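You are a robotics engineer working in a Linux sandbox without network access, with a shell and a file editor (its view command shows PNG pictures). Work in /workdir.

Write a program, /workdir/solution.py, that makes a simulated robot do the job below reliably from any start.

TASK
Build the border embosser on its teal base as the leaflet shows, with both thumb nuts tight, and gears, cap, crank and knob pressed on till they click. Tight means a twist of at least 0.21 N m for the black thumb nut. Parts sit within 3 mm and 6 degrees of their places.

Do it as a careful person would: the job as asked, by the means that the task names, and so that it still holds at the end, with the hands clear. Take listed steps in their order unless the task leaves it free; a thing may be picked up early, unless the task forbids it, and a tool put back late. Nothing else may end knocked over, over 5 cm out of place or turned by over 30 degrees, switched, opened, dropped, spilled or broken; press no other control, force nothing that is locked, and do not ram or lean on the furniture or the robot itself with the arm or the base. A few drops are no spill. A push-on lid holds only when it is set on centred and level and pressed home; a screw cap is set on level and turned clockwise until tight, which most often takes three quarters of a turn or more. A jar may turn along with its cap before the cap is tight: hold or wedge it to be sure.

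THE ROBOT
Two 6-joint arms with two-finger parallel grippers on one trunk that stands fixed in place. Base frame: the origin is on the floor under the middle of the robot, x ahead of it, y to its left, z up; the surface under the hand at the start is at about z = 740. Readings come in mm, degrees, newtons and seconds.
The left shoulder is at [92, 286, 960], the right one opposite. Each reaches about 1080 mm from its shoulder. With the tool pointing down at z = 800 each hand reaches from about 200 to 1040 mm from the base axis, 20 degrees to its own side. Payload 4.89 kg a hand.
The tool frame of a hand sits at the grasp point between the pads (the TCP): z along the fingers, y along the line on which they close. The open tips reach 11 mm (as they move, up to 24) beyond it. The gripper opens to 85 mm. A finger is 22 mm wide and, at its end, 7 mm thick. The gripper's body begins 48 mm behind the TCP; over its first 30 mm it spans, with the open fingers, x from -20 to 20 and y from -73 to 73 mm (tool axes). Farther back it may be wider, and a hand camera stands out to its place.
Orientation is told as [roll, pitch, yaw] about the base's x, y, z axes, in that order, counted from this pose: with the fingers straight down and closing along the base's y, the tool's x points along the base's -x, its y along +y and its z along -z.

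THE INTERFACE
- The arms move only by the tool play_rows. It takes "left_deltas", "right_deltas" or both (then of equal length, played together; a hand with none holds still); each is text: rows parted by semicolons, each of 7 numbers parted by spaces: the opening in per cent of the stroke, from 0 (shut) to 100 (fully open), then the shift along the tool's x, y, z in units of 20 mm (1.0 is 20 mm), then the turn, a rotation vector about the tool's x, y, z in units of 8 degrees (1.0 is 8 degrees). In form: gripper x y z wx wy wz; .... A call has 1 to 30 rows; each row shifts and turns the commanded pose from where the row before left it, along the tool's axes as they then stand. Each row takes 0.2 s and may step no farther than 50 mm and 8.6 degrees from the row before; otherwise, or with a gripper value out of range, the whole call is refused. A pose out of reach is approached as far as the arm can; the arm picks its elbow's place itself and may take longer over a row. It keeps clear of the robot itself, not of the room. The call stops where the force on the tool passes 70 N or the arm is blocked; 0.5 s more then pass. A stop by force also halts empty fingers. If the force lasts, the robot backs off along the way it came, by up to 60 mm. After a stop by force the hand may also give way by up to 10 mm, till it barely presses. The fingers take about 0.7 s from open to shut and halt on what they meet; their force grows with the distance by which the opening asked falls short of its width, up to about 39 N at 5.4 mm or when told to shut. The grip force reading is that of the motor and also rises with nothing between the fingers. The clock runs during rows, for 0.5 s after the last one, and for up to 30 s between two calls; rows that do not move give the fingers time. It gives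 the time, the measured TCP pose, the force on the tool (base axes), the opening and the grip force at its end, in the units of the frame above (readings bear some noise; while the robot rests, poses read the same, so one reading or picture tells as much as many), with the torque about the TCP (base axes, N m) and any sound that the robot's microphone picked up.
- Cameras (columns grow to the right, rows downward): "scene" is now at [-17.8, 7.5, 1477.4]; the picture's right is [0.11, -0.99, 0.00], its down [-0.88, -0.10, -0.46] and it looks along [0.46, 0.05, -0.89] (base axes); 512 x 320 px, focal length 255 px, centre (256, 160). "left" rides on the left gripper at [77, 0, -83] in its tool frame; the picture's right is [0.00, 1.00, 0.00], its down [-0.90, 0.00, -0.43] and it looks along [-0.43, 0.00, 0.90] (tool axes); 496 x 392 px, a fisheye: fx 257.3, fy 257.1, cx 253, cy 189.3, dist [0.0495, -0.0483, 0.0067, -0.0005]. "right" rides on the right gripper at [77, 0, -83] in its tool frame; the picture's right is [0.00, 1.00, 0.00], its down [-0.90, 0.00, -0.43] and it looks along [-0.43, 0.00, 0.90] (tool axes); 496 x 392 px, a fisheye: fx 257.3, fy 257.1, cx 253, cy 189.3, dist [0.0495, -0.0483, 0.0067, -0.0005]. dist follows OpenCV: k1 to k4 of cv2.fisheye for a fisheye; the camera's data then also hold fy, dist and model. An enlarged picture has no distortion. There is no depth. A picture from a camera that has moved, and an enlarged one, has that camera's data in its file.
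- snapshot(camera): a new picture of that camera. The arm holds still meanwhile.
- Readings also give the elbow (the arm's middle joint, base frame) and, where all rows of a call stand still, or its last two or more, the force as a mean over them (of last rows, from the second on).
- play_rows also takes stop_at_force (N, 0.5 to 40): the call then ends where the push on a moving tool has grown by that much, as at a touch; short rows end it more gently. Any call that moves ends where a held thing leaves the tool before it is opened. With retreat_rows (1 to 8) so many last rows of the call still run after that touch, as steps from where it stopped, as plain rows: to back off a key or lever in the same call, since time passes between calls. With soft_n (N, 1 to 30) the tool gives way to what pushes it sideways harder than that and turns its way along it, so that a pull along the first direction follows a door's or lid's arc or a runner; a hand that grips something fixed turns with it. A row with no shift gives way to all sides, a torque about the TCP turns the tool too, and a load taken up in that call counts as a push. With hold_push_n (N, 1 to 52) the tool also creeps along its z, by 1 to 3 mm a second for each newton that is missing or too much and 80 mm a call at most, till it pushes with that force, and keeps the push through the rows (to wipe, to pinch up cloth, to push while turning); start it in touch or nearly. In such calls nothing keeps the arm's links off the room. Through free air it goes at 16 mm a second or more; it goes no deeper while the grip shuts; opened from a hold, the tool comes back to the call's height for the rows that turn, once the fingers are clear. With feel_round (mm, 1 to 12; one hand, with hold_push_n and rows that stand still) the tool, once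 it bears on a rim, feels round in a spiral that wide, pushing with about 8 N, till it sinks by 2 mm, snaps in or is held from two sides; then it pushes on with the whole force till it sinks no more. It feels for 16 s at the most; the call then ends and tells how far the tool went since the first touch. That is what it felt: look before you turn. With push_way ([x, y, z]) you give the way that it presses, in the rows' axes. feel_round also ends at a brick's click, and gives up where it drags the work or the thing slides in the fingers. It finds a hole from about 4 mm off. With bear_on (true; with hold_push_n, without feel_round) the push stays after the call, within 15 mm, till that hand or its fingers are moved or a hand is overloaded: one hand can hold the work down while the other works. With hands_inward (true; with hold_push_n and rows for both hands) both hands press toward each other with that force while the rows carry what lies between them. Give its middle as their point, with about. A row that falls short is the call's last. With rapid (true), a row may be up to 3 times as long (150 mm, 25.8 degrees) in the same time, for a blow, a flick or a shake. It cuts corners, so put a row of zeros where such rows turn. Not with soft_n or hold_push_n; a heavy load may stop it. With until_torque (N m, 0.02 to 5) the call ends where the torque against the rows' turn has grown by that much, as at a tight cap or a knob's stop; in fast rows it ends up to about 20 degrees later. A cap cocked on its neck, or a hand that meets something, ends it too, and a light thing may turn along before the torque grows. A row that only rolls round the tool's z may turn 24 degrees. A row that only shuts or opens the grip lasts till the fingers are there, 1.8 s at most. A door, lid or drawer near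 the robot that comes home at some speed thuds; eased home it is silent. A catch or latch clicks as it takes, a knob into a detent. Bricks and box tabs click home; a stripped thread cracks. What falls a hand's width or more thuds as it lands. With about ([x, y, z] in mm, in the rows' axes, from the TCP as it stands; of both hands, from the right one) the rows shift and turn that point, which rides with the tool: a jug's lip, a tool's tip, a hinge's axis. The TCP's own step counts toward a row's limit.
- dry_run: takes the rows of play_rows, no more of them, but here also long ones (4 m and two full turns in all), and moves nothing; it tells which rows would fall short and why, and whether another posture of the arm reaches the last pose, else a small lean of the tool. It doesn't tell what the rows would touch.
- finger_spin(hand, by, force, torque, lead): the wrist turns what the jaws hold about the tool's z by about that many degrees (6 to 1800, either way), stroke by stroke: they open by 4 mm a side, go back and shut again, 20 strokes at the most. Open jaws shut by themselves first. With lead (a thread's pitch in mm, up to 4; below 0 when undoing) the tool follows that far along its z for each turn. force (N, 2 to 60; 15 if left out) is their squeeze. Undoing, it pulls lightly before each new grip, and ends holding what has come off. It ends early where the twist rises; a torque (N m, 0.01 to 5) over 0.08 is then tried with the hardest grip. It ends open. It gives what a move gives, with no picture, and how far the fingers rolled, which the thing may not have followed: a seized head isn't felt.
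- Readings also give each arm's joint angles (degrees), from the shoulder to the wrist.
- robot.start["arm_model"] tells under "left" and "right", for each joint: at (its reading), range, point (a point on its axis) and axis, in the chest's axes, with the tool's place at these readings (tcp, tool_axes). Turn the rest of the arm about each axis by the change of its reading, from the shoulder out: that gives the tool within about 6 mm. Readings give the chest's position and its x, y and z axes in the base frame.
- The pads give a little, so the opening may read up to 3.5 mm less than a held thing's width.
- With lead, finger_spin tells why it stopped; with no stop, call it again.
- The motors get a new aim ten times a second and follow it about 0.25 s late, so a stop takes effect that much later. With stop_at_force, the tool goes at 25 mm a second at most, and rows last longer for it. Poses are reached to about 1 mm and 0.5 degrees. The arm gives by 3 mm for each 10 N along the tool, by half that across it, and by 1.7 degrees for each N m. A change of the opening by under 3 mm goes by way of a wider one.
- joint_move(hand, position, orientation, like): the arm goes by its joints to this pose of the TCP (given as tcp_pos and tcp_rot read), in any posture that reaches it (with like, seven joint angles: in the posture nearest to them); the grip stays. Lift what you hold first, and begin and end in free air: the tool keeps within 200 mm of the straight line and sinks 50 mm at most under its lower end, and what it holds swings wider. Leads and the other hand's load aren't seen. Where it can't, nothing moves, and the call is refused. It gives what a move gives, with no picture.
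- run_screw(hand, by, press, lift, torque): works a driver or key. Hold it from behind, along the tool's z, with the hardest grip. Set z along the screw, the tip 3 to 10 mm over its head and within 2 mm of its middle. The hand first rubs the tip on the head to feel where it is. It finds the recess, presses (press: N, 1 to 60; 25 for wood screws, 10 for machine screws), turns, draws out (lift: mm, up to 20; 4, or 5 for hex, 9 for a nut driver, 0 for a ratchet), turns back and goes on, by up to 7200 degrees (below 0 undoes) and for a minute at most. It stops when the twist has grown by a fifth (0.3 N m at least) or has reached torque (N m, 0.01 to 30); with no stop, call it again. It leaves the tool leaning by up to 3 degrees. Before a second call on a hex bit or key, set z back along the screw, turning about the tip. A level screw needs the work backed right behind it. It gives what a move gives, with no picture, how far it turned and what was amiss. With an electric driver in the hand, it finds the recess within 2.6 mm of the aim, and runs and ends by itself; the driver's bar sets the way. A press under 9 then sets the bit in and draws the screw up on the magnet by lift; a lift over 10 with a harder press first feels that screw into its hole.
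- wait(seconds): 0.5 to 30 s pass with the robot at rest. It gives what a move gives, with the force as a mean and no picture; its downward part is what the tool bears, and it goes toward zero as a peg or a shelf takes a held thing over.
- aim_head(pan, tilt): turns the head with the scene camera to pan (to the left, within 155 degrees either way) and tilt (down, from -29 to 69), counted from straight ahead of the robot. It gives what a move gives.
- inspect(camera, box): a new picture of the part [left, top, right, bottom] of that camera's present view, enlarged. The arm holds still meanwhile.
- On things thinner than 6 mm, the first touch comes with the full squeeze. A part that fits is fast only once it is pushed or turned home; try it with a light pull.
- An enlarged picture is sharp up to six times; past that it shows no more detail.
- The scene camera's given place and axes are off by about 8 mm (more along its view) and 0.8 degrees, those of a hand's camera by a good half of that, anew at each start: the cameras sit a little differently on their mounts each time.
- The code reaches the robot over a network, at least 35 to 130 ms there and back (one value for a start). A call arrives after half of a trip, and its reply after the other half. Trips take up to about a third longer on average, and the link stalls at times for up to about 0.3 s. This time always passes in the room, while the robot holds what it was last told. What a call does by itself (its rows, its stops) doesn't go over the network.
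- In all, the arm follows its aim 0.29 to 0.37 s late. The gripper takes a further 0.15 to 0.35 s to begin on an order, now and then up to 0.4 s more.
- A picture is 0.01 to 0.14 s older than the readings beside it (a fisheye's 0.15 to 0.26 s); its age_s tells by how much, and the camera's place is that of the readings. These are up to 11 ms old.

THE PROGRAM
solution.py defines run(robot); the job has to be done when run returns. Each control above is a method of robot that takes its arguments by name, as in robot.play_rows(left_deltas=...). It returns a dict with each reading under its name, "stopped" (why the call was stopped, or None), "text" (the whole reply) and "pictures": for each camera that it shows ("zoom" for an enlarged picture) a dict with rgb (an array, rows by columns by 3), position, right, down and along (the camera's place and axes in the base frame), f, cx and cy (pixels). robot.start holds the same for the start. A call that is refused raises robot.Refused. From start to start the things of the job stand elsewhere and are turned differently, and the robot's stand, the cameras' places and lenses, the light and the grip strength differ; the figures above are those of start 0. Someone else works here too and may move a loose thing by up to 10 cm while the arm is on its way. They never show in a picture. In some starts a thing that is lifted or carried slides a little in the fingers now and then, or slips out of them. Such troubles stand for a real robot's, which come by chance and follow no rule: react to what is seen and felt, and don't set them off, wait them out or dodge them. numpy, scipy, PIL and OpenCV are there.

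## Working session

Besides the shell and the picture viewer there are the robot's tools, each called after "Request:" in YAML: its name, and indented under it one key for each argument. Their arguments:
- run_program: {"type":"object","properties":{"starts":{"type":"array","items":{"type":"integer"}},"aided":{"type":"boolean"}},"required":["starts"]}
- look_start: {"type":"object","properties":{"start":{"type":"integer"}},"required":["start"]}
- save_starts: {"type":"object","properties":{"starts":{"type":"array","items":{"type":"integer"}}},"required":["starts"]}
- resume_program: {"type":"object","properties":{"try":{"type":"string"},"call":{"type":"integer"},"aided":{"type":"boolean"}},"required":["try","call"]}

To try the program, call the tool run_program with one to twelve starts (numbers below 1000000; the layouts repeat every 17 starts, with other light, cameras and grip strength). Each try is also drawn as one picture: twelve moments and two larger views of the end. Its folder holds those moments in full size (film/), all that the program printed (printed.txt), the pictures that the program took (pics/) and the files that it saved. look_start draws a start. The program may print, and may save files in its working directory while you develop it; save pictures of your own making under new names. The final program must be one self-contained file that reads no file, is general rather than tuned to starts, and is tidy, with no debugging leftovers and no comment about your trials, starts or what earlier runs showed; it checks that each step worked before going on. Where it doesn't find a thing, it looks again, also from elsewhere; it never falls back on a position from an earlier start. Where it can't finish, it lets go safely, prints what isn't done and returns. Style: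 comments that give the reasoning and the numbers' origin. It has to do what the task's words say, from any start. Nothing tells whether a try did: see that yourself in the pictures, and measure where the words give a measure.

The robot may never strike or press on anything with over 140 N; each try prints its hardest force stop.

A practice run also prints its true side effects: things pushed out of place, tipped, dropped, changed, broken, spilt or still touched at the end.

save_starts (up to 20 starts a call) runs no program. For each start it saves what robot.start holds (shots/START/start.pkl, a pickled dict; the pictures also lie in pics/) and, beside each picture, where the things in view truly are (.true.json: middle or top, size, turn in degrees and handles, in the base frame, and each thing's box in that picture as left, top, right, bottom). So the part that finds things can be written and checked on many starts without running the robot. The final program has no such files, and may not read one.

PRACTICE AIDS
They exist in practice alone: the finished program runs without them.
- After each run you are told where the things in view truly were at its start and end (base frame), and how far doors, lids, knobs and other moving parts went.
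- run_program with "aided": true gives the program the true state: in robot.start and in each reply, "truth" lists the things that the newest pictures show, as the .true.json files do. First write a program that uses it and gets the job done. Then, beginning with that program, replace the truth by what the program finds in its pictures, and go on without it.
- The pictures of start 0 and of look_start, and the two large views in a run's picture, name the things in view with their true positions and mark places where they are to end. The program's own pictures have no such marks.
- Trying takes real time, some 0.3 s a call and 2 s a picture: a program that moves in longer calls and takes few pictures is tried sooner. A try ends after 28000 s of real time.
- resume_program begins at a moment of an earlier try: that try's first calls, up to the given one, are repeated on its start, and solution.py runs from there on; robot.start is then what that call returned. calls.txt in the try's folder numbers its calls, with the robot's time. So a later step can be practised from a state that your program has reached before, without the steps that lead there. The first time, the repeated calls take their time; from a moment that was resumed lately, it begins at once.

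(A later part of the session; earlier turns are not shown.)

```bash
cd /workdir/dev && sed -n 284,310p ../src/40_arm.py && grep -n "KINDS" ../src/*.py && grep -n "def edge_lengths" -A8 ../src/30_fit.py && grep -n "head_view\|edge_lengths\|opening=" ../src/*.py t15.py t20.py sim.py r4.py && sed -n 88,101p ../src/15_kinds.py && sed -n 40,60p ../src/60_grasps.py && sed -n 108,136p ../src/60_grasps.py && sed -n 168,182p ../src/60_grasps.py
```

```text
    def push(self, force, path=(), **options):
        """Presses straight down with this force, while the hand stands or follows the path."""
        return self.play(path, rest=0 if path else 3, hold_push_n=force,
                         push_way=[float(v) for v in -self.pose.R[2]], **options)

    def settle(self, goal, within, axes=(1, 1, 1)):
        """Makes up for the error with which the hand has stopped, along these axes."""
        for _ in range(3):
            if np.linalg.norm((self.pose.t - goal.t) * axes) > within:
                self.aim = None
                self.line(goal, rest=1)

    def set_fingers(self, opening):
        self.play([], opening, rest=1)
        self.play([], rest=1)

    def camera_pose(self, picture, raw):
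        """Where the hand camera truly was, in the kit's frame."""
        tool = self.lean @ raw.R
        axes = tool @ turn(self.mount[3:]) @ raw.R.T @ given_axes(picture)
        tcp = picture["position"] - raw.R @ CAMERA.t + self.bias
        return self.kit.inverse() @ Pose(axes, tcp + tool @ (CAMERA.t + self.mount[:3]))

    def aimed(self, target, R, distance, off_axis=(0, 0)):
        """The tool's pose from which the camera sees target at these angles right and down."""
        way = CAMERA.R @ unit([*np.tan(np.radians(off_axis)), 1])
../src/15_kinds.py:98:KINDS = [BUSH, GUIDE, BRASS_ROLLER, BLACK_ROLLER, SPACER, BRIDGE, NUT, ORANGE_GEAR, YELLOW_GEAR,
86:def edge_lengths(view, body, points, tangents):
87-    return body.shape.step * np.linalg.norm(np.cross(tangents, unit(points - view.eye)), axis=1)
88-
89-
90-def looked_up(image, pixels, shifts, layers=0):
91-    """The image's values at the pixels, for each shift."""
92-    height, width = image.shape[-2:]
93-    at, by = (np.rint(p).astype(np.intp) @ (1, width) for p in (pixels, shifts))
94-    return image.take(at + layers * height * width + by[:, None], mode="clip")
../src/30_fit.py:86:def edge_lengths(view, body, points, tangents):
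../src/30_fit.py:112:        total += (support - MISSING_EDGE) @ edge_lengths(view, body, points, tangents).astype(np.float32)
../src/30_fit.py:138:        lengths = edge_lengths(view, part, points, tangents)
../src/40_arm.py:266:    def play(self, path, opening=None, rest=0, **options):
../src/40_arm.py:282:    def line(self, goal, opening=None, rest=0, step=45, **options):
../src/50_moves.py:97:def travel(arm, goal, bodies, opening=None, rest=3):
../src/50_moves.py:123:def head_view(robot, picture, frame=None):
../src/50_moves.py:133:        kit, match = find_base(head_view(robot, picture), np.array([600, 0, 740 + BASE_TOP]),
../src/50_moves.py:230:        travel(arm, goal, bodies, opening=STROKE)
../src/50_moves.py:262:            travel(arm, goal, bodies, opening=STROKE)
../src/70_bench.py:169:               opening=min(grasp.width + 2 * plan.play, STROKE))
../src/70_bench.py:273:        travel(arm, backed(start, HOVER), self.bodies(), opening=0)
../src/80_job.py:255:               opening=arm.grasp.width + 2 * RELEASE_PLAY)
r4.py:28:def travel(arm, goal, bodies, opening=None, rest=3):
    [cone(0, 25, 8.87), box(7, 58.5, -5.92, 5.92, 18.3, 25), cone(25, 41, 2.95, x=PIN_X)],
    [(0, 8.87), (0, 5.3), (25, 8.87), (25, 2.95, PIN_X, 0), (40.6, 2.7, PIN_X, 0)], "steel"),
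    (20, 0, turn_vector(turn(3 * Y) @ turn(90 * X)), turn_vector(turn(3 * Y) @ turn(-90 * X)), 162),
    (8, 33), [round_grip(17.7, 1, 24), (Y, 11.9, (12, 0, 18.5), (56, 0, 24.5)), end_grip(25, 6),
              (X, 67.4, (24.8, -5, 18.5), (24.8, 5, 24.5))], 360)
KNOB = Kind("knob", Shape(
    [cone(0, 18, 8.9), cone(18, 22.5, 8.9, 10.3), cone(22.5, 29, 10.3, 10.95),
     cone(29, 32.3, 10.9, 10, outline=False), cone(32.3, 34.6, 10, 6.8, outline=False)],
    [(0, 8.85), (0, 4)], "red", bulge=(29.3, 5.6, 5.35)),
    (0, 86, 180), (25, 60, 110), [round_grip(21.9, 25, 31), round_grip(17.8, 1, 17), end_grip(34.6, 5)])
KINDS = [BUSH, GUIDE, BRASS_ROLLER, BLACK_ROLLER, SPACER, BRIDGE, NUT, ORANGE_GEAR, YELLOW_GEAR,
         CAP, CRANK, KNOB]


        hand, down = hand_balls(width + 1.4, True), -X if closing is Z else -Z
        for way, angle in itertools.product(ways, range(-165, 181, 15)):
            if closing is Z and not kind.period and angle:
                continue
            R = turn(angle * way) @ np.column_stack([np.cross(way, down), way, down])
            choices = ((0.5, 2, 4, 7), (0, -4, 4)) if angle % 180 else ((1.5, 2.5, 3.5), (0,))
            for spot, depth, off in itertools.product(spots, *choices):
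                grasp = Grasp(Pose(R, spot + R @ (off, 0, depth - tip_depth(width))), grip)
                under = grasp.contact(face)
                if extent(under) < 2.9:
                    continue
                lever = np.linalg.norm((under.mean(0) - kind.balance)[:2])
                # The hand stops up to 1.5 mm off, and with too little bite rides over the part.
                bite = tip_depth(width) - grasp.tool.local(under)[:, 2].min()
                grasp.cost = (6 / min(extent(under), 30) + 0.03 * (lever + abs(off))
                              + 0.45 * max(4 - bite, 0))
                key = (width, angle, *way, *np.round(grasp.tool.t / (0.1 * kind.shape.reach + 0.5 if angle % 180 else 1)))
                if ((key not in found or grasp.cost < found[key].cost) and
                        (kind.shape.distance(grasp.tool(hand[:, :3])) - hand[:, 3]).min() > 0.25):
                    found[key] = grasp
    return list(found.values())
    """Adds what it costs to have the whole hand at these poses, where it comes or goes along its
    fingers, open by play on each side, and plumb by rise while shut. Infinite if it cannot."""
    costs = costs.copy()
    open_way = [lambda t, by=by: backed(t, by) for by in (0, 8, 20, 40, HOVER)]
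    shut_way = [lambda t, by=by: t.shifted(by * Z) for by in spread(0, rise, 20)]
    live = np.flatnonzero(np.isfinite(costs))
    if not len(live):
        return costs
    ok, roll, own = arm.reachable([move(tools[k]) for k in live
                                   for move in (open_way[0], open_way[-1], shut_way[-1])],
                                  width + 2 * play)
    costs[live] += np.maximum(28 - own.reshape(-1, 3).min(1), 0) / 5
    # Far over on the other arm's side there is little room to move.
    over = np.maximum([-arm.sign * tools[k].t[1] - 100 for k in live], 0)
    costs[live] += np.where(ok.reshape(-1, 3).all(1), 0.4 * (roll[::3] / 120) ** 2 + over / 300, np.inf)
    # Matrices that differ by 0.6 are 25 degrees apart.
    for (miss, cost), k in itertools.product(arm.misses, live):
        if (np.linalg.norm(tools[k].t - miss.t) < HOVER + 10
                and np.linalg.norm(tools[k].R - miss.R) < 0.6):
            costs[k] += cost
    for group, least, weight in ((LEVELS, 0.5, 0.2), ([b for b in bodies if b not in LEVELS], 0.8, 2.5)):
        live = np.flatnonzero(np.isfinite(costs))
        if len(live):
            gaps = np.min([gaps_along(arm, [move(tools[k]) for k in live for move in way], opening,
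                                      group, fine=True, enough=12).reshape(len(live), -1).min(1)
                           for way, opening in ((open_way, width + 2 * play), (shut_way, width))], 0)
            costs[live] += gap_costs(gaps, least, weight)
    return costs

            if least[k] + 0.45 >= limit or since > 8:
                break
            # Grasps that differ only in depth mostly fail alike.
            family = (grasp.width, grasp.tool.R.tobytes())
            tried[family] += 1
            if tried[family] > 4:
                continue
            since += best is not None
            take = hand_costs(arm, [p @ grasp.tool for p in starts], taking[k], grasp.width, play, bodies, 20)
            if np.isfinite(take.min()):
                cost = grasp.cost + take.min() + best_end(arm, grasp, ends, bodies, rise, giving[k])[1]
                if cost < limit:
                    best = Plan(arm, part, grasp, starts[take.argmin()], play, cost)
    return best
```

```bash
cd /workdir && sed -n 100,120p src/30_fit.py; echo ...; sed -n 165,178p src/30_fit.py; echo ...; sed -n 278,292p src/30_fit.py; echo ...; sed -n 320,354p src/30_fit.py; echo ...; sed -n 368,378p src/30_fit.py; echo ...;  sed -n 412,422p src/30_fit.py; sed -n 38,48p src/15_kinds.py; sed -n 72,77p src/15_kinds.py; sed -n 118,126p src/20_view.py; sed -n 92,104p src/60_grasps.py
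```

```text
    layers = np.rint(np.degrees(np.arctan2(normals[:, 1], normals[:, 0])) / 22.5).astype(int) % 8
    far = looked_up(view.edge_distance, view.project(points), shifts, layers)
    return cv2.LUT(far, np.exp(-0.5 * (np.arange(256, dtype=np.float32) / (4 * tolerance)) ** 2))


def agreement(view, body, shifts, tolerance, blockers=None):
    """How well the body agrees with the picture when moved across it by each shift (px)."""
    points, tangents = seen_edges(view, body, blockers)
    total = np.zeros(len(shifts))
    if len(points):
        support = edge_support(view, points, tangents, shifts,
                               float(max(tolerance / view.pixel_size(body.centre), 1.5)))
        total += (support - MISSING_EDGE) @ edge_lengths(view, body, points, tangents).astype(np.float32)
    points, colours, area = seen_faces(view, body, blockers)
    for colour in set(colours):
        evidence = looked_up(view.speaks_for(colour), view.project(points[colours == colour]) / 2, shifts / 2)
        total += evidence.sum(1) * area / AREA_PER_EDGE
    return total


def square_of_shifts(reach, step):
...
        slope = np.column_stack([normals, -(normals * q[:, :2]).sum(1) / q[:, 2]])
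        slope = (slope * view.f / q[:, 2:]) @ view.pose.R.T
        rows.append(np.hstack([slope, np.radians(np.cross(points - about, slope))]))
        misses.append(((found - view.project(points)) * normals).sum(1))
        scales.append(max(0.5, reach / 3) * np.sqrt(1 + 8 / contrast[use]))
    rows, misses, scales = map(np.concatenate, (rows, misses, scales))
    step = np.zeros(6)
    for leniency in (4, 2, 2, 2):
        # Neighbouring points err alike, hence the small weight; far-off ones count less still.
        weights = 0.25 / scales ** 2 / (1 + ((misses - rows @ step) / (leniency * scales)) ** 2) ** 2
        step = np.linalg.solve(rows.T * weights @ rows + stiffness,
                               rows.T @ (weights * misses) + stiffness @ pull)
    return Pose().turned(step[3:], about).shifted(step[:3])

...
    level = ground(view.on_level(middle, BOARD_TOP))
    for R in kind.orientations:
        totals = agreement(view, on_sight_line(view, middle, kind, R, level), pixels - middle, 1.3)
        guesses.append(on_sight_line(view, pixels[totals.argmax()], kind, R, level))
        guesses[-1].score = totals.max()
    return [fit_loose(on_sight_line(view, view.project(guess.centre), kind, guess.pose.R, level),
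                      views, others) for guess in shortlist(guesses) for level in levels_near(guess)]


def search_bridge(view, views, others):
    """The bridge is too long for the plain search, but it is the only teal thing off the base.
    One of its ends may be out of the picture, so it is laid against each end of the patch."""
    labels, count = ndimage.label(ndimage.binary_opening(view.speaks_for("teal") > 0.5, iterations=2))
    found = []
    for patch, level in itertools.product(range(1, count + 1), (0, BOARD_TOP, BRIDGE_START.t[2])):
...
        x, y = (pixels[seen] / 2).astype(int).T
        worth[~seen], worth[seen] = -1, np.minimum(worth[seen], evidence[y, x])
    for _ in range(6):
        spot = spots[worth.argmax()]
        worth[np.linalg.norm(spots - spot, axis=1) < 0.7 * shape.reach] = -1
        guesses = [Part(kind, Pose(R, spot - R @ shape.centre)) for R in kind.orientations]
        moves = 1.5 * np.array(list(itertools.product(range(-4, 5), repeat=3)))
        for guess in guesses:
            totals = sum(agreement(view, guess, view.project(spot + moves) - view.project(spot), 1.3)
                         for view in views)
            guess.pose, guess.score = guess.pose.shifted(moves[totals.argmax()]), totals.max()
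        found += [fit(guess, views, others[1:], FREE) for guess in shortlist(guesses)]
    return [part for part in found if not any(part.overlaps(p) for p in others if p not in FIXTURES)]


def blobs(view, known):
    """The patches of the picture that neither the bare table nor the known bodies explain."""
    pixels = view.grid(2)
    far = (view.eye + 2000 * view.rays(pixels)).reshape(-1, 3)
    edges = cv2.dilate(view.creases[0].astype(np.uint8), np.ones((2, 2)))[::2, ::2]
    rim, (lines, covered) = view.board_rim[::2, ::2], np.zeros((2, *edges.shape), np.uint8)
    for body in FIXTURES[2:-1] + known:
        corners = view.project(body.pose(body.shape.hull)) / 2
        outline = cv2.convexHull(corners.clip(-999, 999).astype(np.int32))
        cv2.polylines(lines, [outline], True, 1, 5)
        if body not in LEVELS:
            cv2.fillConvexPoly(lines, outline, 1)
            if isinstance(body, Part):
                cv2.fillConvexPoly(covered, outline, 1)
                cv2.polylines(covered, [outline], True, 1, 3)
    coloured = np.maximum.reduce([view.speaks_for(c) for c in ("bronze", "yellow", "red", "black", "white")])
    coloured = cv2.morphologyEx((coloured > 0.5).astype(np.uint8), cv2.MORPH_OPEN, np.ones((4, 4)))
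    mask = (edges & ~lines & ~rim | coloured & ~covered) & view.over_table
    mask[view.blockers[0].hides(view.eye, far, -2).reshape(mask.shape)] = 0
    size = 2 * view.pixel_size(view.on_level(view.centre, 0))
...
    for patch in blobs(view, known):
        pixels = view.grid(2)[patch]
        spot = view.on_level(pixels.mean(0), BOARD_TOP)
        seeing = [v for v in views if v.inside(v.project(spot), -20)]
        size = 2 * view.pixel_size(spot)
        pixels = pixels[(pixels // 2 % round(1.6 / size + 0.01) == 0).all(1)] if size < 1.2 else pixels
        for kind in kinds:
            colour = f"lit {kind.colour}" if kind.colour in ("bronze", "brass") else kind.colour
            plain = kind.colour in ("steel", "white", "bronze", "brass")
            fitting = (view.speaks_for(colour)[patch] > (-0.3 if plain else 0.3)).sum() * size ** 2
            # A part shows at least about a third of its area in its own colour.
...
    depth badly, so the plainest account is preferred. Only a part that was pushed can rise."""
    def guess(slide, swivel):
        pose = (tool @ load.pose).shifted(-slide * Z)
        top = np.clip(tool.local(pose(load.shape.hull))[:, 2].min(), tip - 37, tip)
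        pads = tool((top + tip) / 2 * Z)
        part = Part(load.kind, pose.turned(swivel * tool.R[:, 1], pads))
        part.pivot = part.pose.local(pads)
        part.score = agreement(view, part, np.zeros((1, 2)), 1.0, view.blockers)[0] * (top < tip - 1)
        return part

    options = []
    return Z, length, (-half, -half, length / 2), (half, half, length / 2)


def roller(name, colour, length):
    shape = Shape([cone(0, 13, 3.87), cone(13, 58, 15.55, colour=colour), cone(58, length, 3.87)],
                  [(0.7, 3.8), (13.7, 15.3), (57.6, 15.3), (58, 3.87), (length - 1.1, 3.8)], "steel")
    return Kind(name, shape, (90, 0), (78, 103),
                [round_grip(7.7, 59, length - 1), round_grip(31.1, 14, 57)])


def gear(colour):
    (0, 90), (70, 110), [round_grip(17.7, 1, 51), end_grip(52, 6)], reversible=True)
BRIDGE = Kind("bridge", Shape(
    [box(-19, 19, -86, 86, 0, 10)],
    [(10, r, 0, side * y) for r, y in ((6.17, SHAFT_Y), (4.54, POST_Y)) for side in (1, -1)], "teal"),
    (0,), (), [(X, 38, (0, -14, 0.5), (0, 14, 8))], 360)
NUT = Kind("thumb nut", Shape(
    def board_rim(self):
        """The pixels of the board's edge and of the shadow beside it, which any long shape fits."""
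        rim = np.zeros(self.size[::-1], np.uint8)
        for grow, z, value in ((7, 0, 1), (-1.2, BOARD_TOP, 0)):
            outline = outline_samples(rectangle(*(BOARD + grow * np.array([-1, 1, -1, 1])), z), 5)[0]
            outline = outline[self.pose.local(outline)[:, 2] > 20]
            if len(outline):
                cv2.fillPoly(rim, [np.rint(self.project(outline)).astype(np.int32)], value)
        return rim > 0
    up = np.einsum("pi,gij->gpj", turns[:, 2], R)
    # The tool should point down, and its two fingers should reach equally far down.
    costs = (np.degrees(np.arccos(np.clip(-up[..., 2], -1, 1))) / 40) ** 2 + 4 * abs(up[..., 1])
    costs[costs > 3.5] = np.inf
    g, p = np.nonzero(np.isfinite(costs))
    if len(g):
        widths = np.array([grasp.width for grasp in options])
        tips = np.stack([np.stack([x + 0 * widths, side * (widths / 2 + play + 3.5), tip_depth(widths) - 4], 1)
                         for x in (-7, 7) for side in (1, -1)], 1)
        tips = np.einsum("gij,gkj->gki", R, tips) + t[:, None]
        tips = np.einsum("nij,nkj->nki", turns[p], tips[g]) + places[p, None]
        costs[g, p] += gap_costs(clearance(tips, 3.5, bodies, 12), 0.7, 1.0)
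    return costs
```

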